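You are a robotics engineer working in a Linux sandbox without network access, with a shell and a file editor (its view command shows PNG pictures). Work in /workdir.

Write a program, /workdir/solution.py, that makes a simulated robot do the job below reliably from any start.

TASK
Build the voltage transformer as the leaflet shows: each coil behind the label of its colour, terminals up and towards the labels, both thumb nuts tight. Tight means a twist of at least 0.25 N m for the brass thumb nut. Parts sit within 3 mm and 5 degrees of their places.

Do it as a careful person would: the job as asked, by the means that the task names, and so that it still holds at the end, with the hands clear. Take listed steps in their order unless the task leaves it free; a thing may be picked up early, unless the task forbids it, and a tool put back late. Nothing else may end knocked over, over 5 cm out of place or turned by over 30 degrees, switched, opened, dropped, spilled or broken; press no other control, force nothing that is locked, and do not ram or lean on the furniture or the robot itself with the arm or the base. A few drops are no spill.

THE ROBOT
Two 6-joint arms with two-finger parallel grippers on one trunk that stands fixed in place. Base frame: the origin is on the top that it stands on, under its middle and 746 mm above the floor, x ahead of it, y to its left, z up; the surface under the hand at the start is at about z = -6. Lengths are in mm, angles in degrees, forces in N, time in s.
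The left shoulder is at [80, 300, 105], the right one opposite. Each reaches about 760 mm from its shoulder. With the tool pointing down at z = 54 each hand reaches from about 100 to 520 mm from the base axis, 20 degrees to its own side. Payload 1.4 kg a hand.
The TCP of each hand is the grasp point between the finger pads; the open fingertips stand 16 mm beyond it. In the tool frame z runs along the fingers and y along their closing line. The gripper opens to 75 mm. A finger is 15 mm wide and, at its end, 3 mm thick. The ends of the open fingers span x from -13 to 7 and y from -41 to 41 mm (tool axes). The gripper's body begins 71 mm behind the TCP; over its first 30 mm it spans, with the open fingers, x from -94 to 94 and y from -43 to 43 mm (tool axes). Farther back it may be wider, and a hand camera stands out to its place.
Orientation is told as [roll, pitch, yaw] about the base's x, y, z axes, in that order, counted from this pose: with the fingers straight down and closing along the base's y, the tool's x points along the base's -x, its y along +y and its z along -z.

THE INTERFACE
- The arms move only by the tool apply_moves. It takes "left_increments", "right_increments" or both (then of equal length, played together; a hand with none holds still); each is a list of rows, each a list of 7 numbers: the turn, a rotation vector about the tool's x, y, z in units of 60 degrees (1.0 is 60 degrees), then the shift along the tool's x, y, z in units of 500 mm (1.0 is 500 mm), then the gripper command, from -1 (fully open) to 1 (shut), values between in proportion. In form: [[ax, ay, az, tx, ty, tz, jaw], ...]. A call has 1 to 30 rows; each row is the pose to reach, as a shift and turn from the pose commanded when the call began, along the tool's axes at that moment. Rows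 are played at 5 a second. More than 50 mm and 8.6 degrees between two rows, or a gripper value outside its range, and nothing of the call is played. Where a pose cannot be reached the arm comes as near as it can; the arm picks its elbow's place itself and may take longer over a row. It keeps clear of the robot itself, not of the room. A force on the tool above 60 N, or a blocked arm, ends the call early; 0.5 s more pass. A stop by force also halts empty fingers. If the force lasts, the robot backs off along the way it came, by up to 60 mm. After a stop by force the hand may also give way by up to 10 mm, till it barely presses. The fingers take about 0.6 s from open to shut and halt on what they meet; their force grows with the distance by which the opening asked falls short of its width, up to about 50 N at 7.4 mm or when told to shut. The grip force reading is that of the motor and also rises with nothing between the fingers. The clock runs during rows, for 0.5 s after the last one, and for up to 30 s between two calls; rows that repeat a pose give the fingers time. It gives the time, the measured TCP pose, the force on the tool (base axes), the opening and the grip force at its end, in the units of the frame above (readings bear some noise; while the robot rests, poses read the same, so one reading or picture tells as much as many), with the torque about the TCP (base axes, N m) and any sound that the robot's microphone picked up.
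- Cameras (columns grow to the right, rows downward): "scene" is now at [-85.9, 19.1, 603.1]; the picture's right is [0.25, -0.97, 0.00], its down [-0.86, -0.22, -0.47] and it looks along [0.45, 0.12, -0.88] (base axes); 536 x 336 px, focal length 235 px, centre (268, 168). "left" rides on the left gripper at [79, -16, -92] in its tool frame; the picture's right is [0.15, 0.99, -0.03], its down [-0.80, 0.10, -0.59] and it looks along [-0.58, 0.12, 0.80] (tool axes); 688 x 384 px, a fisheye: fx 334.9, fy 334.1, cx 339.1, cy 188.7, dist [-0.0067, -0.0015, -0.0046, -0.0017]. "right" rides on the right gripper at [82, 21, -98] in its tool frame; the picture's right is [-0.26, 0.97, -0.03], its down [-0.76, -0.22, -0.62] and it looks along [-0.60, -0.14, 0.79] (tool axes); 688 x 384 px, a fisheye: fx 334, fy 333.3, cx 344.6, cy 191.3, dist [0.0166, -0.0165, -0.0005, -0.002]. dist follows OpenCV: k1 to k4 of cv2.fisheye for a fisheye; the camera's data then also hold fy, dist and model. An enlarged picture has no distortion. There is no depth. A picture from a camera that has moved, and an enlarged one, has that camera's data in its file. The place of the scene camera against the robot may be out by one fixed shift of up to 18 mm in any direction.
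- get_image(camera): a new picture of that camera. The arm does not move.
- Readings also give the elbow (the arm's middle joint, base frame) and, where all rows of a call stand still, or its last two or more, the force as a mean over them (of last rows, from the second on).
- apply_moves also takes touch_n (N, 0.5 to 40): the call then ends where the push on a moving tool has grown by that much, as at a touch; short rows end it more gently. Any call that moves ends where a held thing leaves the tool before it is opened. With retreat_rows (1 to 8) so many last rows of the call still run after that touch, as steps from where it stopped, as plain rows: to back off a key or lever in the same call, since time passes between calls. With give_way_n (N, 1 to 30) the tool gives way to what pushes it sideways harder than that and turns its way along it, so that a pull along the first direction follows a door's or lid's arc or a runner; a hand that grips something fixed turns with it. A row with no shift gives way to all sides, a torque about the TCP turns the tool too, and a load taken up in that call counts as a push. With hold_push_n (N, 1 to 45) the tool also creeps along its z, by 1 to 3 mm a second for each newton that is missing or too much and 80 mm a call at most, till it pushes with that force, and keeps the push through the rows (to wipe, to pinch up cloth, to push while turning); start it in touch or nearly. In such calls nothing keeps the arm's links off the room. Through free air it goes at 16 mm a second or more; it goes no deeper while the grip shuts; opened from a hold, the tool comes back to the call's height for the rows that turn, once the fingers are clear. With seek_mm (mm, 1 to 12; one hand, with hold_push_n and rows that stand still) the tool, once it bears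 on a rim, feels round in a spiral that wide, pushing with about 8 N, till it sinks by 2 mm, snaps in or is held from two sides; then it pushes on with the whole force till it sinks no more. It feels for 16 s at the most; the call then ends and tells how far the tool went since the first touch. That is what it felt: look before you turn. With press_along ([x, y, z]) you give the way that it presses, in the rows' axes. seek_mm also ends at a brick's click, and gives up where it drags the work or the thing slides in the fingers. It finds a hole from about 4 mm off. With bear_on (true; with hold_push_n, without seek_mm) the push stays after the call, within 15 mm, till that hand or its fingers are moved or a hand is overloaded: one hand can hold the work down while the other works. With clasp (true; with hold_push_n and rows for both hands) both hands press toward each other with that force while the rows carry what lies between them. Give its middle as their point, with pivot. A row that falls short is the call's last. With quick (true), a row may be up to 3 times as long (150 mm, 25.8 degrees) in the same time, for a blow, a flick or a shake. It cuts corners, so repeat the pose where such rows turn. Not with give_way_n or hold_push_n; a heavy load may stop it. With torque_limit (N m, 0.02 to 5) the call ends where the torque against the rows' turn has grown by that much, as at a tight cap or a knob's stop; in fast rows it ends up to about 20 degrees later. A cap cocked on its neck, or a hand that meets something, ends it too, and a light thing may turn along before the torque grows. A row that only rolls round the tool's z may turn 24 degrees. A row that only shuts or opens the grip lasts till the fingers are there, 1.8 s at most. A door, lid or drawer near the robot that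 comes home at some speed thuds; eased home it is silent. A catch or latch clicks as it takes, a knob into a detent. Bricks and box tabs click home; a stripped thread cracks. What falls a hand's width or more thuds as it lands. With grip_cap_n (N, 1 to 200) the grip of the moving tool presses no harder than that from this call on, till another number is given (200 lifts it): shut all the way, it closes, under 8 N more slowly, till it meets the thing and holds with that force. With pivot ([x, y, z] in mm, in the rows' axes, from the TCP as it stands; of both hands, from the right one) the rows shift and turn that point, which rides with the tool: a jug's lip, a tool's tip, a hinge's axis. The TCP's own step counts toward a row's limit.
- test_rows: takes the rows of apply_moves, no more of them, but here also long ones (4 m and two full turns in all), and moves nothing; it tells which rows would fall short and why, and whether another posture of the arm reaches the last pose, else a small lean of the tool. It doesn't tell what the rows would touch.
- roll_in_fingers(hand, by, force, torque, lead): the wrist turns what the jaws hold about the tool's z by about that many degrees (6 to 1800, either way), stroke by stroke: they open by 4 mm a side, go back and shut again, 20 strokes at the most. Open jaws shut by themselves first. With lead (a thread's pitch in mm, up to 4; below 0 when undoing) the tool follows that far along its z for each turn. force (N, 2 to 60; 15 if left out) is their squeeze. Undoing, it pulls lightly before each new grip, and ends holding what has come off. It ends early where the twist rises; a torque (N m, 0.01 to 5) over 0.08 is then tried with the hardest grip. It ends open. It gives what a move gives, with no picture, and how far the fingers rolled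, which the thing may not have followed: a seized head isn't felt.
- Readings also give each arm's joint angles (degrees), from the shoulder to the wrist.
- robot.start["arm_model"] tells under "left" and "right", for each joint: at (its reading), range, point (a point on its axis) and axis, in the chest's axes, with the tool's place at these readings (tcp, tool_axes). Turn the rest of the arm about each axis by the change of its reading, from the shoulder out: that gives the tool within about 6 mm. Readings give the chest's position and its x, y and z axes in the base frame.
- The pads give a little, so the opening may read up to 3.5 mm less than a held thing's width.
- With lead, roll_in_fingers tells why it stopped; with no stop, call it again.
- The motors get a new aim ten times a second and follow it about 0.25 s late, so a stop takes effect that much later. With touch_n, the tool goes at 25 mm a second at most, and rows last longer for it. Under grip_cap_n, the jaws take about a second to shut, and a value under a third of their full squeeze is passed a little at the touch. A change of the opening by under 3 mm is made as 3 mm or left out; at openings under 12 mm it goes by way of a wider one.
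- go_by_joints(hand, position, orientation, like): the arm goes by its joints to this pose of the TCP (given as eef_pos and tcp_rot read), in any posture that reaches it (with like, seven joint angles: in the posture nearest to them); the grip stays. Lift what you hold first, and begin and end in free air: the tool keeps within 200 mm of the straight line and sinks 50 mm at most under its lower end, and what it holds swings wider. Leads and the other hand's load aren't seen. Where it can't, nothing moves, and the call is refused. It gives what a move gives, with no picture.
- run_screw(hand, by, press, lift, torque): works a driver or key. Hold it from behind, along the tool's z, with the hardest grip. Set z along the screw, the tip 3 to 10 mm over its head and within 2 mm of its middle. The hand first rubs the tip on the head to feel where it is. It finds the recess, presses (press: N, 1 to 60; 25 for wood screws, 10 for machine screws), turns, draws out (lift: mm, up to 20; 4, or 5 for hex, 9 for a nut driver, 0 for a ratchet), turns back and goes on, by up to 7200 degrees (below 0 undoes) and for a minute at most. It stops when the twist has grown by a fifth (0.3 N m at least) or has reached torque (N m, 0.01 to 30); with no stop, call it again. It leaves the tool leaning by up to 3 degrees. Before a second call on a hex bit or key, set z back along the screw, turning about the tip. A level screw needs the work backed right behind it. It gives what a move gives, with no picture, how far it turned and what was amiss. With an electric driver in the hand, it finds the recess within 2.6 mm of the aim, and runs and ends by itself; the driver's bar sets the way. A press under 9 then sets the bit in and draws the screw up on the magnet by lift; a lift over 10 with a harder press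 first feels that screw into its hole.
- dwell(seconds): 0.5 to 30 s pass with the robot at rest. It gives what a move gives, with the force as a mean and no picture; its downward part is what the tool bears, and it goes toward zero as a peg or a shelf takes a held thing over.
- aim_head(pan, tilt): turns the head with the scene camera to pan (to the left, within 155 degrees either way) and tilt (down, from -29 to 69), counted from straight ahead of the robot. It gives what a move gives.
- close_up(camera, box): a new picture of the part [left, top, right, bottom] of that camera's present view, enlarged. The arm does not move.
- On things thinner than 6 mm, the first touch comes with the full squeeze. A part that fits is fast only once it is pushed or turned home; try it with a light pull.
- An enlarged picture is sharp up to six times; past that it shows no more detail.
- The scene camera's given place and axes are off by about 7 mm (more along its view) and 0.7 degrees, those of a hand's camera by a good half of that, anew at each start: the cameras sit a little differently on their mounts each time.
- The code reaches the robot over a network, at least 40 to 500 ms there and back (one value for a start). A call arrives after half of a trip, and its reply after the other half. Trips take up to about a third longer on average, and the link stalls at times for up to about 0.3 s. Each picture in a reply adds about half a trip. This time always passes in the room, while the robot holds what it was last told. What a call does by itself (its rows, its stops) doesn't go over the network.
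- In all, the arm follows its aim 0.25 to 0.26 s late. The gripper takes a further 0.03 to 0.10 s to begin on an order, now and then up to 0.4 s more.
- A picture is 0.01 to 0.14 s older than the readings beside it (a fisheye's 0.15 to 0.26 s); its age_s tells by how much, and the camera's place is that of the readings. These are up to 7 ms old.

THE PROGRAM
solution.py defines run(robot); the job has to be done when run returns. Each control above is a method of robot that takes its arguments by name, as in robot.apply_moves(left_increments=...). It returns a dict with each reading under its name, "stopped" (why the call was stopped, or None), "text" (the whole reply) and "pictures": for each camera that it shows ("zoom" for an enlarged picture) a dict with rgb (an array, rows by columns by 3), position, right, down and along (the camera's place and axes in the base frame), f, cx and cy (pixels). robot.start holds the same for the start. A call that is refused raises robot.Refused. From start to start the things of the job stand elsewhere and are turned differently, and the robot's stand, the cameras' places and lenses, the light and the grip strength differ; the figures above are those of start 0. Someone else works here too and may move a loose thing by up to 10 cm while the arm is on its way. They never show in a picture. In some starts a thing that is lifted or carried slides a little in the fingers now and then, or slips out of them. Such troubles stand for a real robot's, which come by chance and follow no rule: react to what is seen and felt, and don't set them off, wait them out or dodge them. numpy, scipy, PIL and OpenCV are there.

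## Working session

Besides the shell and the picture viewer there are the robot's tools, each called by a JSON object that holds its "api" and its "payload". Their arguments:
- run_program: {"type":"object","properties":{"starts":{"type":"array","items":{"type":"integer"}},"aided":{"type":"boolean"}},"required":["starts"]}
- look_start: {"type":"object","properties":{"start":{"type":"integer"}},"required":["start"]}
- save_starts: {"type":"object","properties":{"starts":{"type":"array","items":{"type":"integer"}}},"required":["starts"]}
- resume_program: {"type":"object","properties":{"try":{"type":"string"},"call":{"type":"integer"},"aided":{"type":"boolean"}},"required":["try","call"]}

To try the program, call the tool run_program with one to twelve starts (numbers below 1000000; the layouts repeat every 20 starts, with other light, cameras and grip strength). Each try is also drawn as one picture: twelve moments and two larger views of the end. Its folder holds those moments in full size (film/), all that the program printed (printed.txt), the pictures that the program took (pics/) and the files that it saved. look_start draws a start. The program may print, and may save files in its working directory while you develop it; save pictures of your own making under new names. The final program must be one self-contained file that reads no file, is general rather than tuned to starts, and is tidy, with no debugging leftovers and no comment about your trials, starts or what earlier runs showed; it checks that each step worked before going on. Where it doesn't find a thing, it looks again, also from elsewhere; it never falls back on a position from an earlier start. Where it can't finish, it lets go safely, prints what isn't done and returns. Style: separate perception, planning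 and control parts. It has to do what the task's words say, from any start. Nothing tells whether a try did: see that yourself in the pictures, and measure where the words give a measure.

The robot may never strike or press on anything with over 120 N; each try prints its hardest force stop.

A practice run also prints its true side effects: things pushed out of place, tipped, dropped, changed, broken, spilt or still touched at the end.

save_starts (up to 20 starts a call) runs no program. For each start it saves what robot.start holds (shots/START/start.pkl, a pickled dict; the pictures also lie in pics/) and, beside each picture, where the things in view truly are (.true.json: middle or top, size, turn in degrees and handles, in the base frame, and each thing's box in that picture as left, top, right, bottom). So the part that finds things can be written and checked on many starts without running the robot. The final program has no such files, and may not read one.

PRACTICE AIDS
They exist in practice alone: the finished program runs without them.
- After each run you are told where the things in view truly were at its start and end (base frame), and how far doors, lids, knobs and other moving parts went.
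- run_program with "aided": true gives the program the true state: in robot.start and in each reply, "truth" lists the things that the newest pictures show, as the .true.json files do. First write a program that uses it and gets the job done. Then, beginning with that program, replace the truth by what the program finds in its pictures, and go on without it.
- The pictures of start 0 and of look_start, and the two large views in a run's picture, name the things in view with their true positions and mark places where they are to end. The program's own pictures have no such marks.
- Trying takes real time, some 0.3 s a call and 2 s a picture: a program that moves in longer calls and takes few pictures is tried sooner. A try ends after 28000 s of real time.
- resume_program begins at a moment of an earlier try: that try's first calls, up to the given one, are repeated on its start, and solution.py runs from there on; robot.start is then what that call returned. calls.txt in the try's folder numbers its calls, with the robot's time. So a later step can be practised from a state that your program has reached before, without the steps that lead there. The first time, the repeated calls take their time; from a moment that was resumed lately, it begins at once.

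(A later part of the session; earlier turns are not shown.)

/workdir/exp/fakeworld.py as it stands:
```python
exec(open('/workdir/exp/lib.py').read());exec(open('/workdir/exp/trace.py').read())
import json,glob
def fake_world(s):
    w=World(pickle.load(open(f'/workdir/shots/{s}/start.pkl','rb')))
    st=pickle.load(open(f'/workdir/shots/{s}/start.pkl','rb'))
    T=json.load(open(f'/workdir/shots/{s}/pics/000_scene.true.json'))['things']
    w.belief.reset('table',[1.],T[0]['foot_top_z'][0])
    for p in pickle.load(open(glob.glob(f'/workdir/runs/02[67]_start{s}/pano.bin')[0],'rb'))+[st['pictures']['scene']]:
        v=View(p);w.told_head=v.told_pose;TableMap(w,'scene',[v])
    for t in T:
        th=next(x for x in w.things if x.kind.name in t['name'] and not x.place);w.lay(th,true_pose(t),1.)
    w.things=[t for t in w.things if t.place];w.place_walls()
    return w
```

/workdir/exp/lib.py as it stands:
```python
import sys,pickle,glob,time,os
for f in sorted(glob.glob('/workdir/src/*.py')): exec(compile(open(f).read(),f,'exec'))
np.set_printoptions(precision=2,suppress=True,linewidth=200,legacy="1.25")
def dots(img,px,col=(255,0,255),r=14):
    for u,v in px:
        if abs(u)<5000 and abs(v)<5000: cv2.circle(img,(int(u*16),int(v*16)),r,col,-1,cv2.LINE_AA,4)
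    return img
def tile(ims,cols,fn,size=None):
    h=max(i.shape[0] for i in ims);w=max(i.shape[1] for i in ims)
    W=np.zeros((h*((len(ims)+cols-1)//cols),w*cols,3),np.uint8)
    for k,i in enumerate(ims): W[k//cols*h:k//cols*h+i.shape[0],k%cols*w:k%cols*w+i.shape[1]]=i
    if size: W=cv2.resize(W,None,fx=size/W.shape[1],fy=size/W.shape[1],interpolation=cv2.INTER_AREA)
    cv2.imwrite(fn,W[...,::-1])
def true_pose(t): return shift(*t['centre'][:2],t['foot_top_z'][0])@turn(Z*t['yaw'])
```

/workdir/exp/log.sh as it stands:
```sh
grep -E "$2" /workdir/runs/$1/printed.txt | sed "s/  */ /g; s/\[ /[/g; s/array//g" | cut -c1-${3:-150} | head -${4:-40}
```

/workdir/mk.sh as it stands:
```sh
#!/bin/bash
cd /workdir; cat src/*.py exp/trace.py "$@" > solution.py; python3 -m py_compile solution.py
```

```bash
cd /workdir && (OMP_NUM_THREADS=1 python3 exp/offline_route.py 2 3 4 5 6 7 8 9 10 > /tmp/o1.txt 2>&1 & OMP_NUM_THREADS=1 python3 exp/offline_route.py 11 12 13 14 15 16 18 19 > /tmp/o2.txt 2>&1; wait); cat /tmp/o1.txt /tmp/o2.txt | cut -c1-330; ./mk.sh exp/faults.py
```

```text
2 4s colar 2.8 R24 drop23|colar 2.4 R42 drop12|redil 2.8 R18|bluil 3.0 R18|yokke 1.3 L18 R18|claar 1.6 R24|thuut 3.0 R24|st r30 132|thuut 2.7 R42|st r30 144
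3 5s fold left [-20. -32.]|colar 2.6 R30 drop12|colar 2.5 R36 drop18|redil 2.4 R36|bluil 3.2 R30 drop34|yokke 2.6 R30|claar 3.3 R18|thuut 1.7 R18|st r18 132|thuut 1.8 R30|st r18 132
4 4s colar 2.0 R42 drop12|colar 4.5 L12 drop41|bluil 1.5 R24 L36|redil 3.8 L24 drop34|yokke 2.0 R42|claar 4.0 R36|thuut 1.8 L30|st l24 120|thuut 1.8 L24|st l18 96
5 6s fold left [-20. -32.]|colar 3.4 R36 drop18|colar 2.0 R42 drop12|redil 1.6 R30 R36|bluil 1.4 R36|yokke 1.2 R30|claar 1.9 R30|thuut 1.6 R24|st r30 132|DRAG right [ -4 78 -58 -75 -16 -100]|thuut 4.5 R48|st r30 144
6 8s colar 2.4 L36 drop18|colar 2.3 R-24 drop12|redil 1.5 L30|bluil 3.0 L36|yokke 1.4 L30|claar 2.1 R-24|thuut 1.7 L24|st l18 144|thuut 1.6 R24|st l12 144
7 6s colar 2.6 R30 drop12|colar 2.5 R30 drop23|bluil 1.1 L12 R24|redil 1.4 L30|yokke 1.1 L24|claar 1.6 R24|thuut 1.6 L24|st l18 144|thuut 1.7 R24|st l18 120
8 5s colar 2.1 R42 drop12|colar 2.3 R42 drop12|bluil 1.1 R36|redil 1.7 R12 R-36|yokke 3.5 R12|claar 2.9 R42|thuut 2.3 R24|st r30 144|thuut 1.9 R36|st r18 144
9 5s colar 2.6 R30 drop23|colar 1.8 R-24 drop12|redil 0.9 R30|bluil 1.8 R36|yokke 4.0 R-12|claar 4.9 R42|thuut 1.6 R24|st r24 132|thuut 2.0 R36|st r18 144
10 5s colar 2.1 R42 drop12|colar 3.2 R18 drop29|redil 1.4 R24 R30|bluil 2.2 R36|yokke 1.3 R24|claar 1.8 R24|thuut 1.6 R24|st r18 144|thuut 3.0 R42|st r12 120
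11 7s colar 1.9 L-24 drop12|colar 2.3 L36 drop18|bluil 3.6 R-24|redil 1.5 L18|yokke 1.5 L18|claar 2.8 R18|thuut 1.6 L24|st l12 144|thuut 1.6 R24|st l6 144
12 7s fold left [ 0. -24.]|HAUL left [ -30 35 3 -103 11 5] [-55. 23. 0.]|HAUL left [-31 24 14 -97 11 7] [-55. 23. 0.]|HAUL left [-31 16 16 -79 9 9] [-55. 23. 0.]|DRAG right [ 9 56 -32 -55 -8 -102]|colar 4.4 R24 L30 drop23|colar 2.8 L30 drop12|redil 1.4 R12 L36|bluil 1.1 R12 L30|yokke 3.3 R42 L30|claar 2.2 L42|DRAG right [ 11 80 
13 6s colar 2.1 L42 drop12|colar 2.0 R42 drop12|bluil 1.1 R6 L30|redil 3.2 L24 drop34|yokke 6.7 L23/18 R30|claar 1.7 R24|thuut 1.7 L24|st l30 132|thuut 1.6 L24|st l24 132
14 6s fold right [ 0. -24.]|colar 3.2 L30 drop23|colar 2.0 R42 drop12|bluil 1.3 L30|redil 0.9 R30|yokke 2.2 R48|claar 4.4 R36|thuut 1.9 L30|st l36 132|thuut 1.7 R30|st l30 132
15 5s fold right [ 20. -24.]|colar 4.0 L48 drop12|colar 1.8 L-30 drop12|redil 2.5 L42 L36|bluil 2.2 L36|yokke 1.7 L30|claar 2.9 L-18|thuut 5.2 L48|st l36 132|thuut 1.7 L24|st l30 132
16 10s colar 2.2 L36 drop18|colar 1.9 L-30 drop12|redil 1.6 L36|bluil 2.4 L-18|yokke 2.0 L24|claar 2.2 R18 L24|thuut 3.4 L24|st l36 144|DRAG left [ -3 73 -46 -87 -4 -92]|DRAG left [ -8 69 -40 -82 23 -74]|thuut 4.1 L48|st l18 144
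18 6s colar 2.6 L-18 drop12|colar 2.1 L42 drop12|bluil 1.2 L24|redil 6.0 L30 drop34|yokke 1.0 L18|claar 2.1 L24|thuut 1.6 L24|st l12 144|thuut 1.7 L18|st l18 144
19 4s colar 3.5 L12 drop35|colar 2.0 R42 drop12|bluil 2.6 L18 drop11|redil 2.3 R36|yokke 2.1 L6 R42|claar 2.3 R42|thuut 1.7 L18|st l12 132
```

{"api": "run_program", "payload": {"starts": [7,4,20,1,12,5,13,15,19,3], "aided": true}}

```text
start 7: the program ran to its end; ended at 537 s after 408 calls; force stops 0; side effects: none; picture: runs/040_start7/film.png
truly, at the start (base frame, mm): transformer core middle [150.0, 91.0, 71.0], turned 85.0 degrees; pressboard collar middle [342.0, 169.0, 1.0], turned -12.0 degrees; red coil middle [299.0, 268.0, 27.0], turned 174.0 degrees; pressboard collar middle [287.0, -270.0, 1.0], turned -47.0 degrees; blue coil middle [349.0, 60.0, 27.0], turned -75.0 degrees; iron yoke middle [320.0, 360.0, 9.0], turned -4.0 degrees; clamp bar middle [337.0, -90.0, 1.0], turned -82.0 degrees; brass thumb nut middle [277.0, 441.0, 3.0], turned 110.0 degrees; brass thumb nut middle [300.0, -203.0, 3.0], turned -67.0 degrees; transformer leaflet middle [553.0, 135.0, 129.0], turned -91.0 degrees
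truly, at the end (base frame, mm): pressboard collar middle [147.0, 55.0, 40.0], turned -5.0 degrees; red coil middle [146.0, 55.0, 75.0], turned 85.0 degrees; blue coil middle [153.0, 126.0, 75.0], turned 86.0 degrees; iron yoke middle [198.0, -122.0, 45.0], turned 180.0 degrees; clamp bar middle [337.0, -90.0, 1.0], turned -82.0 degrees; brass thumb nut middle [277.0, 441.0, 3.0], turned 110.0 degrees; brass thumb nut middle [300.0, -203.0, 3.0], turned -67.0 degrees
                                                                                                                                                                                                                                                                                                                                                                                                                                                                                                                                                                                                                                                                                                                                                                                                                                                                                                                                                                                                                                                                                                                                                                                                                                                                                                                                                                                                                                                                                                                                                                                                                                                                                                                                                                                                                                                                                                                                                                                                     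                                                                                                                                                                                                                                                                                                                                                                                                                                                                                                                                                                                             .

start 4: the program ran to its end; ended at 808 s after 895 calls; force stops 12, the hardest at 84 N; side effects: none; picture: runs/040_start4/film.png
truly, at the start (base frame, mm): transformer core middle [206.0, 213.0, 71.0], turned 74.0 degrees; pressboard collar middle [393.0, -173.0, 0.0], turned -73.0 degrees; red coil middle [390.0, 243.0, 27.0], turned 165.0 degrees; pressboard collar middle [267.0, -115.0, 0.0], turned 31.0 degrees; blue coil middle [454.0, -29.0, 27.0], turned -98.0 degrees; iron yoke middle [364.0, 94.0, 9.0], turned 44.0 degrees; clamp bar middle [141.0, -186.0, 0.0], turned -57.0 degrees; brass thumb nut middle [330.0, 486.0, 2.0], turned 75.0 degrees; brass thumb nut middle [422.0, 85.0, 2.0], turned 132.0 degrees; transformer leaflet middle [618.0, 54.0, 129.0], turned -100.0 degrees
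truly, at the end (base frame, mm): transformer core middle [206.0, 213.0, 71.0], turned 74.0 degrees; pressboard collar middle [196.0, 180.0, 39.0], turned -16.0 degrees; red coil middle [196.0, 180.0, 75.0], turned 74.0 degrees; pressboard collar middle [216.0, 247.0, 39.0], turned 74.0 degrees; blue coil middle [215.0, 248.0, 75.0], turned 75.0 degrees; iron yoke middle [205.0, 213.0, 111.0], turned 74.0 degrees; clamp bar middle [205.0, 213.0, 128.0], turned 74.0 degrees; brass thumb nut middle [330.0, 486.0, 2.0], turned 75.0 degrees; brass thumb nut middle [422.0, 85.0, 2.0], turned 132.0 degrees
                                                                                                                                                                                                                                                                                                                                                                                                                                                                                                                                                                                                                                                                                                                                                                                                                                                                                                                                                                                                                                                                                                                                                                                                                                                                                                                                                                                                                                                                                                                                                                                                                                                                                                                                                                                                                                                              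                                                                                                                                                                                                                                                                                                                                                                                                                                                                                                                                                                                                                                                                                                                                    .

start 20: the program ran to its end; ended at 1339 s after 1036 calls; force stops 0; side effects: none; picture: runs/040_start20/film.png
truly, at the start (base frame, mm): transformer core middle [281.0, 62.0, 69.0], turned 142.0 degrees; pressboard collar middle [575.0, 327.0, -1.0], turned -91.0 degrees; red coil middle [143.0, -97.0, 25.0], turned -111.0 degrees; pressboard collar middle [87.0, 101.0, -1.0], turned -153.0 degrees; blue coil middle [454.0, 105.0, 25.0], turned -15.0 degrees; iron yoke middle [441.0, 237.0, 7.0], turned -80.0 degrees; clamp bar middle [-2.0, 163.0, -1.0], turned -172.0 degrees; brass thumb nut middle [330.0, 165.0, 1.0], turned 63.0 degrees; brass thumb nut middle [55.0, -106.0, 1.0], turned 36.0 degrees; transformer leaflet middle [483.0, -96.0, 127.0], turned -141.0 degrees
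truly, at the end (base frame, mm): transformer core middle [281.0, 62.0, 69.0], turned 142.0 degrees; pressboard collar middle [254.0, 84.0, 38.0], turned -128.0 degrees; red coil middle [308.0, 40.0, 73.0], turned 142.0 degrees; blue coil middle [508.0, 76.0, 22.0], turned 148.0 degrees; iron yoke middle [441.0, 237.0, 7.0], turned -80.0 degrees; clamp bar middle [-2.0, 163.0, -1.0], turned -172.0 degrees; brass thumb nut middle [330.0, 165.0, 1.0], turned 63.0 degrees; brass thumb nut middle [55.0, -106.0, 1.0], turned 36.0 degrees; transformer leaflet middle [492.0, -109.0, 127.0], turned -144.0 degrees
                                                                                                                                                                                                                                                                                                                                                                                                                                                                                                                                                                                                                                                                                                                                                                                                                                                                                                                                                                                                                                                                                                                                                                                                                                                                                                                                                                                                                                                                                                                                                                                                                                                                                                                                                                                                                                                         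                                                                                                                                                                                                                                                                                                                                                                                                                                                                                                                                                                                                                                                                                                                                         .

start 1: the program ran to its end; ended at 1191 s after 969 calls; force stops 0; side effects: none; picture: runs/040_start1/film.png
truly, at the start (base frame, mm): transformer core middle [180.0, -166.0, 67.0], turned 85.0 degrees; pressboard collar middle [283.0, 148.0, -4.0], turned -67.0 degrees; red coil middle [430.0, 58.0, 23.0], turned -110.0 degrees; pressboard collar middle [382.0, -49.0, -4.0], turned 175.0 degrees; blue coil middle [424.0, -181.0, 23.0], turned 110.0 degrees; iron yoke middle [91.0, -67.0, 5.0], turned 97.0 degrees; clamp bar middle [540.0, -415.0, -4.0], turned -34.0 degrees; brass thumb nut middle [413.0, 225.0, -2.0], turned -115.0 degrees; brass thumb nut middle [290.0, -372.0, -2.0], turned 41.0 degrees; transformer leaflet middle [590.0, -112.0, 124.0], turned -88.0 degrees
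truly, at the end (base frame, mm): transformer core middle [180.0, -166.0, 67.0], turned 85.0 degrees; pressboard collar middle [176.0, -201.0, 35.0], turned -5.0 degrees; red coil middle [547.0, 198.0, 20.0], turned 17.0 degrees; blue coil middle [182.0, -130.0, 71.0], turned 86.0 degrees; iron yoke middle [91.0, -67.0, 5.0], turned 97.0 degrees; clamp bar middle [540.0, -415.0, -4.0], turned -34.0 degrees; brass thumb nut middle [413.0, 225.0, -2.0], turned -115.0 degrees; brass thumb nut middle [290.0, -372.0, -2.0], turned 41.0 degrees
                                                                                                                                                                                                                                                                                                                                                                                                                                                                                                                                                                                                                                                                                                                                                                                                                                                                                                                                                                                                                                                                                                                                                                                                                                                                                                                                                                                                                                                                                                                                                                                                                                                                                                                                                                                                                                                                                                                             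                                                                                                                                                                                                                                                                                                                                                                                                                                                                                                                                                                                                                                                                     .

start 12: the program ran to its end; ended at 1754 s after 1103 calls; force stops 0; side effects: none; picture: runs/040_start12/film.png
truly, at the start (base frame, mm): transformer core middle [627.0, 12.0, 71.0], turned -18.0 degrees; pressboard collar middle [632.0, -183.0, 1.0], turned 112.0 degrees; red coil middle [273.0, -37.0, 27.0], turned -179.0 degrees; pressboard collar middle [147.0, -161.0, 1.0], turned 133.0 degrees; blue coil middle [458.0, -228.0, 27.0], turned 140.0 degrees; iron yoke middle [655.0, -331.0, 9.0], turned 148.0 degrees; clamp bar middle [344.0, -150.0, 1.0], turned 72.0 degrees; brass thumb nut middle [760.0, -167.0, 3.0], turned -92.0 degrees; brass thumb nut middle [91.0, 32.0, 3.0], turned -90.0 degrees; transformer leaflet middle [368.0, -410.0, 129.0], turned 169.0 degrees
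truly, at the end (base frame, mm): transformer core middle [441.0, 25.0, 71.0], turned -24.0 degrees; pressboard collar middle [474.0, 11.0, 40.0], turned 156.0 degrees; red coil middle [409.0, 40.0, 75.0], turned -24.0 degrees; pressboard collar middle [410.0, 39.0, 40.0], turned 156.0 degrees; blue coil middle [473.0, 11.0, 75.0], turned -25.0 degrees; iron yoke middle [442.0, 25.0, 111.0], turned -24.0 degrees; clamp bar middle [442.0, 25.0, 129.0], turned 157.0 degrees; brass thumb nut middle [409.0, 40.0, 140.0], turned 147.0 degrees; brass thumb nut middle [473.0, 11.0, 140.0], turned 8.0 degrees; transformer leaflet middle [368.0, -410.0, 129.0], turned 169.0 degrees
                                                                                                                                                                                                                                                                                                                                                                                                                                                                                                                                                                                                                                                                                                                                                                                                                                                                                                                                                                                                                                                                                                                                                                                                                                                                                                                                                                                                                                                                                                                                                                                                                                                                                                                                                                                    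                                                                                                                                                                                                                                                                                                                                                                                                                                                                                                                                                                                                                                                                                                                                                                                                              .

start 5: the program ran to its end; ended at 1263 s after 853 calls; force stops 0; side effects: none; picture: runs/040_start5/film.png
truly, at the start (base frame, mm): transformer core middle [426.0, -184.0, 69.0], turned -33.0 degrees; pressboard collar middle [111.0, -134.0, -1.0], turned -74.0 degrees; red coil middle [571.0, -283.0, 25.0], turned 175.0 degrees; pressboard collar middle [256.0, -331.0, -1.0], turned -64.0 degrees; blue coil middle [308.0, -5.0, 25.0], turned -19.0 degrees; iron yoke middle [226.0, 70.0, 7.0], turned 60.0 degrees; clamp bar middle [505.0, -400.0, -1.0], turned 19.0 degrees; brass thumb nut middle [119.0, 72.0, 1.0], turned 178.0 degrees; brass thumb nut middle [776.0, -347.0, 1.0], turned 61.0 degrees; transformer leaflet middle [562.0, 8.0, 127.0], turned -33.0 degrees
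truly, at the end (base frame, mm): transformer core middle [425.0, -184.0, 69.0], turned -33.0 degrees; pressboard collar middle [455.0, -203.0, 38.0], turned -33.0 degrees; red coil middle [396.0, -164.0, 73.0], turned -33.0 degrees; pressboard collar middle [396.0, -165.0, 38.0], turned -32.0 degrees; blue coil middle [454.0, -203.0, 73.0], turned -33.0 degrees; iron yoke middle [425.0, -183.0, 109.0], turned -33.0 degrees; clamp bar middle [426.0, -184.0, 127.0], turned -33.0 degrees; brass thumb nut middle [455.0, -203.0, 138.0], turned 113.0 degrees; brass thumb nut middle [396.0, -165.0, 138.0], turned 113.0 degrees
                                                                                                                                                                                                                                                                                                                                                                                                                                                                                                                                                                                                                                                                                                                                                                                                                                                                                                                                                                                                                                                                                                                                                                                                                                                                                                                                                                                                                                                                                                                                                                                                                                                                                                                                                                                                                                         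                                                                                                                                                                                                                                                                                                                                                                                                                                                                                                                                                                                                                                                                                                                                                         .

start 13: the program ran to its end; ended at 1515 s after 804 calls; force stops 0; side effects: none; picture: runs/040_start13/film.png
truly, at the start (base frame, mm): transformer core middle [341.0, 34.0, 72.0], turned -149.0 degrees; pressboard collar middle [276.0, 171.0, 1.0], turned -164.0 degrees; red coil middle [406.0, 237.0, 28.0], turned -120.0 degrees; pressboard collar middle [133.0, 83.0, 1.0], turned -58.0 degrees; blue coil middle [258.0, -107.0, 28.0], turned 19.0 degrees; iron yoke middle [655.0, 255.0, 10.0], turned 45.0 degrees; clamp bar middle [96.0, -100.0, 1.0], turned -50.0 degrees; brass thumb nut middle [536.0, 439.0, 3.0], turned -54.0 degrees; brass thumb nut middle [208.0, -148.0, 3.0], turned 55.0 degrees; transformer leaflet middle [519.0, -98.0, 129.0], turned -120.0 degrees
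truly, at the end (base frame, mm): transformer core middle [341.0, 34.0, 72.0], turned -149.0 degrees; pressboard collar middle [371.0, 51.0, 40.0], turned -150.0 degrees; red coil middle [371.0, 51.0, 76.0], turned -150.0 degrees; pressboard collar middle [311.0, 16.0, 40.0], turned -149.0 degrees; blue coil middle [311.0, 17.0, 76.0], turned -149.0 degrees; iron yoke middle [341.0, 34.0, 112.0], turned -150.0 degrees; clamp bar middle [341.0, 34.0, 129.0], turned -149.0 degrees; brass thumb nut middle [311.0, 16.0, 140.0], turned 153.0 degrees; brass thumb nut middle [371.0, 52.0, 140.0], turned 64.0 degrees; transformer leaflet middle [519.0, -98.0, 129.0], turned -120.0 degrees
                                                                                                                                                                                                                                                                                                                                                                                                                                                                                                                                                                                                                                                                                                                                                                                                                                                                                                                                                                                                                                                                                                                                                                                                                                                                                                                                                                                                                                                                                                                                                                                                                                                                                                                                                                            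                                                                                                                                                                                                                                                                                                                                                                                                                                                                                                                                                                                                                                                                                                                                                                                                                      .

start 15: the program ran to its end; ended at 1335 s after 756 calls; force stops 0; side effects: none; picture: runs/040_start15/film.png
truly, at the start (base frame, mm): transformer core middle [419.0, 75.0, 66.0], turned 26.0 degrees; pressboard collar middle [726.0, 298.0, -5.0], turned 19.0 degrees; red coil middle [593.0, 84.0, 22.0], turned -138.0 degrees; pressboard collar middle [268.0, 207.0, -5.0], turned 123.0 degrees; blue coil middle [269.0, -24.0, 22.0], turned -128.0 degrees; iron yoke middle [365.0, 289.0, 4.0], turned -101.0 degrees; clamp bar middle [149.0, 0.0, -5.0], turned -6.0 degrees; brass thumb nut middle [715.0, 135.0, -3.0], turned -163.0 degrees; brass thumb nut middle [193.0, -55.0, -3.0], turned -16.0 degrees; transformer leaflet middle [504.0, -132.0, 123.0], turned -164.0 degrees
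truly, at the end (base frame, mm): transformer core middle [419.0, 75.0, 66.0], turned 25.0 degrees; pressboard collar middle [388.0, 60.0, 34.0], turned -64.0 degrees; red coil middle [387.0, 61.0, 70.0], turned 26.0 degrees; pressboard collar middle [451.0, 90.0, 34.0], turned 26.0 degrees; blue coil middle [451.0, 91.0, 70.0], turned 25.0 degrees; iron yoke middle [419.0, 75.0, 106.0], turned -155.0 degrees; clamp bar middle [419.0, 75.0, 123.0], turned -155.0 degrees; brass thumb nut middle [451.0, 90.0, 134.0], turned -176.0 degrees; brass thumb nut middle [388.0, 60.0, 134.0], turned -12.0 degrees; transformer leaflet middle [504.0, -132.0, 123.0], turned -164.0 degrees
                                                                                                                                                                                                                                                                                                                                                                                                                                                                                                                                                                                                                                                                                                                                                                                                                                                                                                                                                                                                                                                                                                                                                                                                                                                                                                                                                                                                                                                                                                                                                                                                                                                                                                                                                                                  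                                                                                                                                                                                                                                                                                                                                                                                                                                                                                                                                                                                                                                                                                                                                                                                                                .

start 19: the program ran to its end; ended at 1100 s after 710 calls; force stops 0; side effects: none; picture: runs/040_start19/film.png
truly, at the start (base frame, mm): transformer core middle [210.0, 196.0, 65.0], turned -139.0 degrees; pressboard collar middle [461.0, 414.0, -5.0], turned -165.0 degrees; red coil middle [433.0, 105.0, 21.0], turned 180.0 degrees; pressboard collar middle [303.0, 28.0, -5.0], turned 148.0 degrees; blue coil middle [520.0, 240.0, 21.0], turned -152.0 degrees; iron yoke middle [354.0, 433.0, 3.0], turned -47.0 degrees; clamp bar middle [461.0, -3.0, -5.0], turned 6.0 degrees; brass thumb nut middle [224.0, -134.0, -3.0], turned -25.0 degrees; transformer leaflet middle [652.0, 106.0, 123.0], turned -100.0 degrees
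truly, at the end (base frame, mm): transformer core middle [210.0, 196.0, 65.0], turned -139.0 degrees; pressboard collar middle [184.0, 173.0, 34.0], turned 131.0 degrees; red coil middle [236.0, 218.0, 69.0], turned -139.0 degrees; pressboard collar middle [236.0, 219.0, 34.0], turned 131.0 degrees; blue coil middle [183.0, 173.0, 69.0], turned -139.0 degrees; iron yoke middle [209.0, 196.0, 105.0], turned -139.0 degrees; clamp bar middle [210.0, 196.0, 123.0], turned 41.0 degrees; brass thumb nut middle [183.0, 173.0, 134.0], turned -50.0 degrees; brass thumb nut middle [236.0, 219.0, 134.0], turned -18.0 degrees
                                                                                                                                                                                                                                                                                                                                                                                                                                                                                                                                                                                                                                                                                                                                                                                                                                                                                                                                                                                                                                                                                                                                                                                                                                                                                                                                                                                                                                                                                                                                                                                                                                                                                                                                                                                                                                               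                                                                                                                                                                                                                                                                                                                                                                                                                                                                                                                                                                                                                                                                                                                                                   .

start 3: the program ran to its end; ended at 1386 s after 1078 calls; force stops 0; side effects: none; picture: runs/040_start3/film.png
truly, at the start (base frame, mm): transformer core middle [296.0, -214.0, 75.0], turned -49.0 degrees; pressboard collar middle [154.0, 54.0, 4.0], turned 117.0 degrees; red coil middle [534.0, -231.0, 31.0], turned 8.0 degrees; pressboard collar middle [253.0, -337.0, 4.0], turned -157.0 degrees; blue coil middle [240.0, -24.0, 31.0], turned -17.0 degrees; iron yoke middle [436.0, -131.0, 13.0], turned -9.0 degrees; clamp bar middle [427.0, -397.0, 4.0], turned 129.0 degrees; brass thumb nut middle [75.0, -87.0, 6.0], turned -101.0 degrees; brass thumb nut middle [585.0, -396.0, 6.0], turned 55.0 degrees; transformer leaflet middle [526.0, -7.0, 132.0], turned -39.0 degrees
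truly, at the end (base frame, mm): transformer core middle [296.0, -214.0, 75.0], turned -49.0 degrees; pressboard collar middle [273.0, -187.0, 43.0], turned 41.0 degrees; red coil middle [534.0, -231.0, 31.0], turned 8.0 degrees; pressboard collar middle [319.0, -240.0, 43.0], turned -48.0 degrees; blue coil middle [245.0, -123.0, 35.0], turned -42.0 degrees; iron yoke middle [436.0, -131.0, 13.0], turned -9.0 degrees; clamp bar middle [427.0, -397.0, 4.0], turned 129.0 degrees; brass thumb nut middle [75.0, -87.0, 6.0], turned -101.0 degrees; brass thumb nut middle [585.0, -396.0, 6.0], turned 55.0 degrees; transformer leaflet middle [526.0, -7.0, 132.0], turned -39.0 degrees
                                                                                                                                                                                                                                                                                                                                                                                                                                                                                                                                                                                                                                                                                                                                                                                                                                                                                                                                                                                                                                                                                                                                                                                                                                                                                                                                                                                                                                                                                                                                                                                                                                                                                                                                                                               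                                                                                                                                                                                                                                                                                                                                                                                                                                                                                                                                                                                                                                                                                                                                                                                                                   .
```

```bash
cd /workdir && for s in 7 4 20 1 3; do echo "== $s"; exp/log.sh 040_start$s "Setback|SLIP|FAULT|TRUTH|route|EXC|Stopped|built|clear|drag " 170 70 | uniq | tail -28; done
```

```text
== 7
67s route collar 2.6 117 [('right', ([344., 170.]), 30, 0.7, 0, 0), ('right', ([149., 56.]), 30, 1.8, 12, 0)]
84s route collar 1.5 1 [('right', ([150., 57.]), 30, 1.5, 12, 0)]
FAULT hover collar
TRUTH [([147.0, 55.0, 40.0], -5.0, [35.0, 44.0]), ([287.0, -270.0, 1.0], -47.0, [-4.0, 5.0])]
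Setback in fitting the collar: dropped on purpose
122s route collar 2.5 44 [('right', ([293., -269.]), 30, 0.3, 0, 0), ('right', ([156., 126.]), 30, 2.2, 23, 0)]
137s route collar 2.1 1 [('right', ([156., 126.]), 30, 2.1, 23, 0)]
207s route red coil 0.8 6 [('left', ([302., 270.]), 24, 0.3, 0, 0), ('left', ([150., 56.]), 24, 0.6, 0, 0)]
225s route red coil 0.4 1 [('left', ([150., 56.]), 24, 0.4, 0, 0)]
291s route blue coil 1.1 66 [('left', ([352., 62.]), 12, 0.1, 0, 0), ('left', ([380., 40.]), 12, 0.1, 0, 0), ('right', ([380., 40.]), 30, 0.3, 0, 0), ('right', ([155., 12
311s route blue coil 1.0 18 [('left', ([380., 40.]), 12, 0.1, 0, 0), ('right', ([380., 40.]), 30, 0.3, 0, 0), ('right', ([155., 126.]), 30, 0.6, 0, 0)]
327s route blue coil 0.9 4 [('right', ([380., 41.]), 30, 0.3, 0, 0), ('right', ([155., 126.]), 30, 0.6, 0, 0)]
342s SLIP blue coil [373.23 37.52 33.51]
Setback in fitting the blue coil: the blue coil slipped out of the fingers
366s route blue coil 2.3 4 [('right', ([377., 36.]), 36, 1.7, 0, 0), ('right', ([155., 126.]), 36, 0.6, 0, 0)]
385s route blue coil 0.3 1 [('right', ([155., 126.]), 36, 0.3, 0, 0)]
461s route yoke 1.1 10 [('left', ([322., 362.]), 18, 0.1, 0, 0), ('left', ([152., 91.]), 18, 0.9, 0, 0)]
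FAULT pick yoke
TRUTH [([301.0, 382.0, 10.0], 13.0, [-4.0, 24.0])]
Setback in fitting the yoke: dropped on purpose
503s route yoke 2.6 54 [('left', ([306., 370.]), 0, 0.4, 0, -90), ('left', ([200., -107.]), 0, 0.6, 0, -90), ('right', ([200., -107.]), 36, 0.6, 0, 0), ('right', ([152., 
520s route yoke 1.9 28 [('left', ([200., -107.]), 0, 0.3, 0, -90), ('right', ([200., -107.]), 36, 0.6, 0, 0), ('right', ([152., 91.]), 36, 1.1, 0, 0)]
Setback in fitting the yoke: the arm has no clear path
Stopped, as fitting the yoke failed. Not fitted: thumb nut, thumb nut, clamp bar, yoke.
The left hand isn't clear: the arm has no clear path
== 4
326s route blue coil 3.7 8 [('left', ([198., -22.]), 24, 0.2, 0, 0), ('left', ([211., 247.]), 24, 3.5, 34, 0)]
343s route blue coil 3.4 1 [('left', ([211., 247.]), 24, 3.4, 34, 0)]
397s route yoke 2.0 9 [('right', ([359., 93.]), 42, 0.6, 0, 0), ('right', ([201., 213.]), 42, 1.4, 0, 0)]
415s route yoke 2.2 1 [('right', ([201., 213.]), 40, 2.2, 0, 0)]
FAULT hover yoke
TRUTH [([206.0, 213.0, 111.0], 74.0, [98.0, 124.0])]
Setback in fitting the yoke: dropped on purpose
449s guard right [81. -10. 50. -37. -4. 39.] right hand would fall short: row 16 (row 16: the arm would meet the robot's body; short by 5.0 mm and 0.0 degrees; no clear p
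450s route clamp bar 4.2 414 [('right', ([133., -185.]), -12, 1.3, 0, 0), ('right', ([260., -180.]), -12, 0.6, 0, 0), ('right', ([260., -180.]), 42, 0.4, 0, 0), ('right',
466s route clamp bar 2.4 83 [('right', ([260., -180.]), -12, 0.1, 0, 0), ('right', ([260., -180.]), 42, 0.4, 0, 0), ('right', ([201., 214.]), 42, 1.8, 0, 0)]
479s route clamp bar 2.3 11 [('right', ([260., -182.]), 42, 0.4, 0, 0), ('right', ([202., 214.]), 42, 1.8, 0, 0)]
495s route clamp bar 1.7 1 [('right', ([201., 214.]), 42, 1.7, 0, 0)]
FAULT hover clamp bar
TRUTH [([206.0, 213.0, 128.0], 74.0, [124.0, 133.0])]
Setback in fitting the clamp bar: dropped on purpose
FAULT core thumb nut
Setback in fitting the thumb nut: stopped in row 15 (left hand): the force on the tool passed its limit at 78 N (the readings are from after the stop); the commanded pose
Setback in fitting the thumb nut: stopped in row 15 (left hand): the force on the tool passed its limit at 83 N (the readings are from after the stop); the commanded pose
Setback in fitting the thumb nut: stopped in row 15 (left hand): the force on the tool passed its limit at 72 N (the readings are from after the stop); the commanded pose
Setback in fitting the thumb nut: stopped in row 15 (left hand): the force on the tool passed its limit at 84 N (the readings are from after the stop); the commanded pose
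Setback in fitting the thumb nut: stopped in row 15 (left hand): the force on the tool passed its limit at 73 N (the readings are from after the stop); the commanded pose
Setback in fitting the thumb nut: stopped in row 15 (left hand): the force on the tool passed its limit at 79 N (the readings are from after the stop); the commanded pose
Setback in fitting the thumb nut: stopped in row 15 (left hand): the force on the tool passed its limit at 73 N (the readings are from after the stop); the commanded pose
Setback in fitting the thumb nut: stopped in row 15 (left hand): the force on the tool passed its limit at 81 N (the readings are from after the stop); the commanded pose
Setback in fitting the thumb nut: stopped in row 15 (left hand): the force on the tool passed its limit at 72 N (the readings are from after the stop); the commanded pose
Setback in fitting the thumb nut: stopped in row 15 (left hand): the force on the tool passed its limit at 81 N (the readings are from after the stop); the commanded pose
Setback in fitting the thumb nut: stopped in row 15 (left hand): the force on the tool passed its limit at 78 N (the readings are from after the stop); the commanded pose
Stopped, as fitting the thumb nut failed. Not fitted: thumb nut, thumb nut.
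== 20
67s route collar 2.5 80 [('left', ([85., 106.]), 30, 0.3, 0, 0), ('left', ([307., 46.]), 30, 2.2, 23, 0)]
Setback in fitting the collar: the collar isn't where it was
96s route collar 2.9 101 [('left', ([96., 37.]), 24, 0.4, 0, 0), ('left', ([306., 45.]), 24, 2.4, 23, 0)]
112s route collar 2.4 1 [('left', ([306., 45.]), 24, 2.4, 29, 0)]
162s route collar 2.3 37 [('left', ([572., 332.]), 30, 0.5, 0, 0), ('left', ([251., 88.]), 30, 1.8, 12, 0)]
178s route collar 1.5 1 [('left', ([251., 88.]), 30, 1.5, 12, 0)]
233s route red coil 1.2 3 [('right', ([142., -93.]), 24, 0.6, 0, 0), ('right', ([306., 45.]), 24, 0.6, 0, 0)]
251s route red coil 0.5 1 [('right', ([305., 45.]), 24, 0.5, 0, 0)]
312s route blue coil 1.1 138 [('left', ([451., 109.]), 12, 0.1, 0, 0), ('left', ([340., 420.]), 12, 0.2, 0, 0), ('left', ([340., 420.]), 24, 0.2, 0, 0), ('left', ([249., 
FAULT pick blue coil
TRUTH [([508.0, 76.0, 22.0], 148.0, [-6.0, 50.0])]
Setback in fitting the blue coil: dropped on purpose
Setback in fitting the blue coil: the blue coil is nowhere to be seen
Stopped, as fitting the blue coil failed. Not fitted: blue coil, thumb nut, thumb nut, clamp bar, yoke.
== 1
60s route collar 2.0 76 [('left', ([376., -45.]), 42, 0.5, 0, 0), ('left', ([177., -127.]), 42, 1.5, 12, 0)]
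FAULT pick collar
TRUTH [([283.0, 148.0, -4.0], -67.0, [-8.0, 1.0]), ([373.0, -42.0, -4.0], 180.0, [-8.0, 1.0])]
Setback in fitting the collar: dropped on purpose
99s route collar 2.1 81 [('left', ([367., -39.]), 42, 0.6, 0, 0), ('left', ([177., -128.]), 42, 1.5, 12, 0)]
114s route collar 1.2 1 [('left', ([177., -128.]), 42, 1.2, 12, 1)]
170s route collar 3.6 52 [('right', ([278., 150.]), 24, 0.3, 0, 0), ('right', ([171., -198.]), 24, 3.4, 23, 0)]
186s route collar 3.4 2 [('right', ([171., -199.]), 24, 3.4, 29, 0)]
235s route blue coil 1.7 5 [('right', ([419., -179.]), 18, 0.4, 0, 0), ('right', ([177., -128.]), 18, 1.2, 0, 0)]
FAULT pick blue coil
Setback in fitting the blue coil: that is out of the arm's reach
260s route blue coil 1.1 1 [('right', ([177., -128.]), 18, 1.1, 0, 0)]
324s route red coil 2.8 120 [('left', ([424., 61.]), 18, 0.2, 0, 0), ('left', ([220., 60.]), 18, 0.1, 0, 0), ('left', ([220., 60.]), 36, 0.3, 0, 0), ('left', ([171., -198
FAULT pick red coil
TRUTH [([472.0, 153.0, 20.0], 92.0, [-8.0, 48.0])]
Setback in fitting the red coil: dropped on purpose
Setback in fitting the red coil: the red coil is nowhere to be seen
Stopped, as fitting the red coil failed. Not fitted: red coil, thumb nut, thumb nut, clamp bar, yoke.
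== 3
64s route collar 2.5 95 [('right', ([255., -336.]), 30, 0.6, 0, 0), ('right', ([321., -240.]), 30, 1.9, 12, 0)]
FAULT pick collar
TRUTH [([154.0, 54.0, 4.0], 117.0, [0.0, 9.0]), ([247.0, -343.0, 4.0], -163.0, [0.0, 9.0])]
Setback in fitting the collar: dropped on purpose
107s route collar 2.5 94 [('right', ([248., -343.]), 30, 0.7, 0, 0), ('right', ([321., -240.]), 30, 1.9, 12, 0)]
125s route collar 1.6 2 [('right', ([321., -240.]), 30, 1.6, 12, 0)]
182s route collar 2.6 66 [('right', ([155., 55.]), 30, 0.7, 0, 0), ('right', ([274., -187.]), 30, 2.0, 12, 0)]
198s route collar 1.8 1 [('right', ([274., -186.]), 30, 1.8, 18, 0)]
264s route blue coil 0.8 6 [('right', ([190., -87.]), 24, 0.2, 0, 0), ('right', ([320., -239.]), 24, 0.6, 0, 0)]
FAULT pick blue coil
TRUTH [([245.0, -123.0, 35.0], -42.0, [0.0, 70.0])]
Setback in fitting the blue coil: dropped on purpose
Setback in fitting the blue coil: the blue coil is nowhere to be seen
Stopped, as fitting the blue coil failed. Not fitted: red coil, blue coil, thumb nut, thumb nut, clamp bar, yoke.
```

```bash
cd /workdir && for s in 20 1 3; do echo "== $s"; grep -n -A400 "FAULT pick .* coil" runs/040_start$s/printed.txt | awk '/dropped on purpose/{f=1} f' | grep -E "identify .* coil|votes|lies|Setback" | head -16 | sed "s/  */ /g" | cut -c1-90; done; echo == 4; grep -A40 "FAULT core" runs/040_start4/printed.txt | sed "s/  */ /g" | cut -c1-130 | head -24; echo == 7; grep -A30 "520s route" runs/040_start7/printed.txt | sed "s/  */ /g" | cut -c1-130 | head -24
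```

```text
== 20
375-Setback in fitting the blue coil: dropped on purpose
388- [169] identify blue coil scene sup 0.90 n 231 col 0.86 d [0. 0. 0. 0. 0. 0.]
389- votes [-1. -1. -1. -1. 0. 0. 0. 0.]
390- [170] identify blue coil scene sup 0.91 n 209 col 0.87 d [0. 0. 0. 0. 0. 0.]
391- votes [-1. -1. -1. -1. 0. 0. 0. 0.]
392- [171] identify blue coil scene sup 0.90 n 233 col 0.86 d [0. 0. 0. 0. 0. 0.]
393- votes [-1. -1. -1. -1. 0. 0. 0. 0.]
397- [173] identify blue coil left sup 0.63 n 120 col 0.31 d [0. 0. 0. 0. 0. 0.]
401- [175] identify blue coil left sup 0.90 n 162 col 0.81 d [0. 0. 0. 0. 0. 0.]
402- votes [-1. -1. -1. -1. 0. 0. 0. 0.]
407- [177] identify blue coil left sup 1.00 n 202 col 0.43 d [0. 0. 0. 0. 0. 0.]
408- votes [ 0. 0. 0. 0. -1. -1. -1. -1.]
409- [178] identify blue coil left sup 0.33 n 72 col 0.02 d [0. 0. 0. 0. 0. 0.]
411- [179] identify blue coil left sup 0.62 n 100 col 0.21 d [0. 0. 0. 0. 0. 0.]
415- [180] identify blue coil right sup 1.00 n 89 col 1.00 d [0. 0. 0. 0. 0. 0.]
426-Setback in fitting the blue coil: the blue coil is nowhere to be seen
== 1
402-Setback in fitting the red coil: dropped on purpose
415- [179] identify red coil scene sup 0.80 n 267 col 0.66 d [0. 0. 0. 0. 0. 0.]
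416- votes [-0.5 -1. -1. -1. 0. 0. 0. 0. ]
417- [180] identify red coil scene sup 0.83 n 266 col 0.56 d [0. 0. 0. 0. 0. 0.]
418- votes [-0.5 -1. -1. -1. 0. 0. 0. 0. ]
419- [181] identify red coil scene sup 0.73 n 267 col 0.76 d [0. 0. 0. 0. 0. 0.]
420- votes [-1. -1. -1. -0.5 0. 0. 0. 0. ]
425- [183] identify red coil left sup 0.92 n 265 col 0.84 d [0. 0. 0. 0. 0. 0.]
426- votes [-1. -1. -1. -1. 0. 0. 0. 0.]
430- [185] identify red coil left sup 0.89 n 194 col 0.23 d [0. 0. 0. 0. 0. 0.]
432- [186] identify red coil left sup 1.00 n 116 col 0.49 d [0. 0. 0. 0. 0. 0.]
433- votes [ 0. 0. 0. 0. -0.38 0. 0. 0. ]
435- [187] identify red coil left sup 0.88 n 162 col 0.00 d [0. 0. 0. 0. 0. 0.]
448-Setback in fitting the red coil: the red coil is nowhere to be seen
461- [196] identify red coil scene sup 0.82 n 228 col 0.90 d [0. 0. 0. 0. 0. 0.]
462- votes [-1. -1. -1. -1. 0. 0. 0. 0.]
== 3
310-Setback in fitting the blue coil: dropped on purpose
325- [134] identify blue coil scene sup 0.92 n 262 col 0.47 d [0. 0. 0. 0. 0. 0.]
326- votes [-1. -1. -1. -1. 0. 0. 0. 0.]
327- [135] identify blue coil scene sup 0.99 n 176 col 0.31 d [0. 0. 0. 0. 0. 0.]
328- votes [ 0. 0. 0. 0. -1. -1. -1. -1.]
329- [136] identify blue coil scene sup 0.93 n 265 col 0.48 d [0. 0. 0. 0. 0. 0.]
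330- votes [-1. -1. -1. -1. 0. 0.12 0. 0. ]
338- [140] identify blue coil left sup 0.84 n 163 col 0.94 d [0. 0. 0. 0. 0. 0.]
339- votes [-1. -1. -1. -0.62 0. 0. 0. 0. ]
350- [143] identify blue coil left sup 0.94 n 208 col 0.06 d [0. 0. 0. 0. 0. 0.]
373-Setback in fitting the blue coil: the blue coil is nowhere to be seen
388- [155] identify blue coil scene sup 0.92 n 262 col 0.47 d [0. 0. 0. 0. 0. 0.]
389- votes [-1. -1. -1. -1. 0. 0. 0. 0.]
390- [156] identify blue coil scene sup 1.00 n 175 col 0.28 d [0. 0. 0. 0. 0. 0.]
391- votes [ 0. 0. 0. 0. -1. -1. -1. -1.]
392- [157] identify blue coil scene sup 0.92 n 265 col 0.48 d [0. 0. 0. 0. 0. 0.]
== 4
FAULT core thumb nut
523s travel lag [-1.01 -1.42 -0.21]
524s resync [ 0.09 0.68 -0.81] None
 [237] follow core scene sup 0.28 n 1021 col 0.06 d [ 1.38 -1.5 0.38 -11.31 1.77 0.45]
 [238] follow thumb nut scene sup 0.69 n 109 col 0.87 d [ 0.05 -0.06 0. 0.01 0.02 -0.07]
 miss [ 0.05 -0.06 0. 0.01 0.02 -0.07] chi 0
 [239] follow thumb nut scene sup 0.81 n 109 col 0.85 d [-0.21 0.23 -0. 0.03 0.02 -0.25]
 miss [-0.21 0.23 -0. 0.03 0.02 -0.25] chi 0
 [240] identify core scene sup 0.79 n 1023 col 0.19 d [0. 0. 0. 0. 0. 0.]
 [241] identify core scene sup 0.77 n 1022 col 0.19 d [0. 0. 0. 0. 0. 0.]
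 [242] identify core scene sup 0.78 n 1015 col 0.20 d [0. 0. 0. 0. 0. 0.]
 [243] identify core scene sup 0.78 n 837 col 0.13 d [0. 0. 0. 0. 0. 0.]
NOTE 464 stopped in row 15 (left hand): the force on the tool passed its limit at 78 N (the readings are from after the stop); the
Setback in fitting the thumb nut: stopped in row 15 (left hand): the force on the tool passed its limit at 78 N (the readings are 
556s travel lag [-4.05 1.4 2.98]
556s resync [ 4.15 -0.5 2.48] None
 [244] follow thumb nut scene sup 0.65 n 109 col 0.88 d [-0.1 -0.1 -0. 0.1 -0.03 0.01]
 miss [-0.1 -0.1 -0. 0.1 -0.03 0.01] chi 0
 [245] follow thumb nut scene sup 0.81 n 109 col 0.86 d [-0.31 0.21 -0. 0.14 0.11 -0.16]
 miss [-0.31 0.21 -0. 0.14 0.11 -0.16] chi 0
 [246] identify core scene sup 0.78 n 1023 col 0.20 d [0. 0. 0. 0. 0. 0.]
 [247] identify core scene sup 0.78 n 1023 col 0.20 d [0. 0. 0. 0. 0. 0.]
 [248] identify core scene sup 0.79 n 1014 col 0.20 d [0. 0. 0. 0. 0. 0.]
 [249] identify core scene sup 0.74 n 835 col 0.13 d [0. 0. 0. 0. 0. 0.]
== 7
520s route yoke 1.9 28 [('left', array([ 200., -107.]), 0, 0.3, 0, -90), ('right', array([ 200., -107.]), 36, 0.6, 0, 0), ('right'
529s travel lag [ 6.52 1.78 18.64]
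 [206] follow core left sup 0.94 n 318 col 0.35 d [-0.46 0.03 0.26 1.37 -0.44 2.41]
 miss [-0.46 0.03 0.26 1.37 -0.44 2.41] chi 3
 [207] inspect yoke left sup 0.94 n 64 col 0.33 d [ 0.08 0.07 -2. -2.95 -0.32 -0.11]
 [208] follow yoke left sup 0.94 n 84 col 0.26 d [ 0. 0. -0.35 -0.72 0.73 0.51]
 miss [ 0. 0. -0.35 -0.72 0.73 0.51] chi 1
Setback in fitting the yoke: the arm has no clear path
Setback in fitting the yoke: the arm has no clear path
Setback in fitting the yoke: the arm has no clear path
Setback in fitting the yoke: the arm has no clear path
Setback in fitting the yoke: the arm has no clear path
Setback in fitting the yoke: the arm has no clear path
Setback in fitting the yoke: the arm has no clear path
Setback in fitting the yoke: the arm has no clear path
Setback in fitting the yoke: the arm has no clear path
Setback in fitting the yoke: the arm has no clear path
Setback in fitting the yoke: the arm has no clear path
Stopped, as fitting the yoke failed. Not fitted: thumb nut, thumb nut, clamp bar, yoke.
The left hand isn't clear: the arm has no clear path
 .
```

```bash
cd /workdir && ls runs/040_start7 | grep cp_ | tail -3; cat exp/replay.py | head -30; head -20 exp/fakeworld.py
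```

```text
cp_343_fit.bin
cp_367_fit.bin
cp_408_fit.bin
exec(open('/workdir/exp/lib.py').read());exec(open('/workdir/exp/trace.py').read())
import json
os.makedirs('/tmp/v',exist_ok=True);_DIR[0]='/tmp/v'
def load(f):
    p=json.load(open(f[:-4]+'.json'));p['rgb']=cv2.imread(f)[...,::-1];return p
class Replay:
    def __init__(s,run,start):
        s.start=pickle.load(open(f'/workdir/shots/{start}/start.pkl','rb'))
        s.files=sorted(glob.glob(f'/workdir/runs/{run}/pics/*.png'))[3:]
    def next(s):
        f=s.files.pop(0);return {'pictures':{f[:-4].split('_')[-1]:load(f)}}
    def get_image(s,camera): return s.next()
    def close_up(s,camera,box): return s.next()
exec(open('/workdir/exp/lib.py').read());exec(open('/workdir/exp/trace.py').read())
import json,glob
def fake_world(s):
    w=World(pickle.load(open(f'/workdir/shots/{s}/start.pkl','rb')))
    st=pickle.load(open(f'/workdir/shots/{s}/start.pkl','rb'))
    T=json.load(open(f'/workdir/shots/{s}/pics/000_scene.true.json'))['things']
    w.belief.reset('table',[1.],T[0]['foot_top_z'][0])
    for p in pickle.load(open(glob.glob(f'/workdir/runs/02[67]_start{s}/pano.bin')[0],'rb'))+[st['pictures']['scene']]:
        v=View(p);w.told_head=v.told_pose;TableMap(w,'scene',[v])
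    for t in T:
        th=next(x for x in w.things if x.kind.name in t['name'] and not x.place);w.lay(th,true_pose(t),1.)
    w.things=[t for t in w.things if t.place];w.place_walls()
    return w
```

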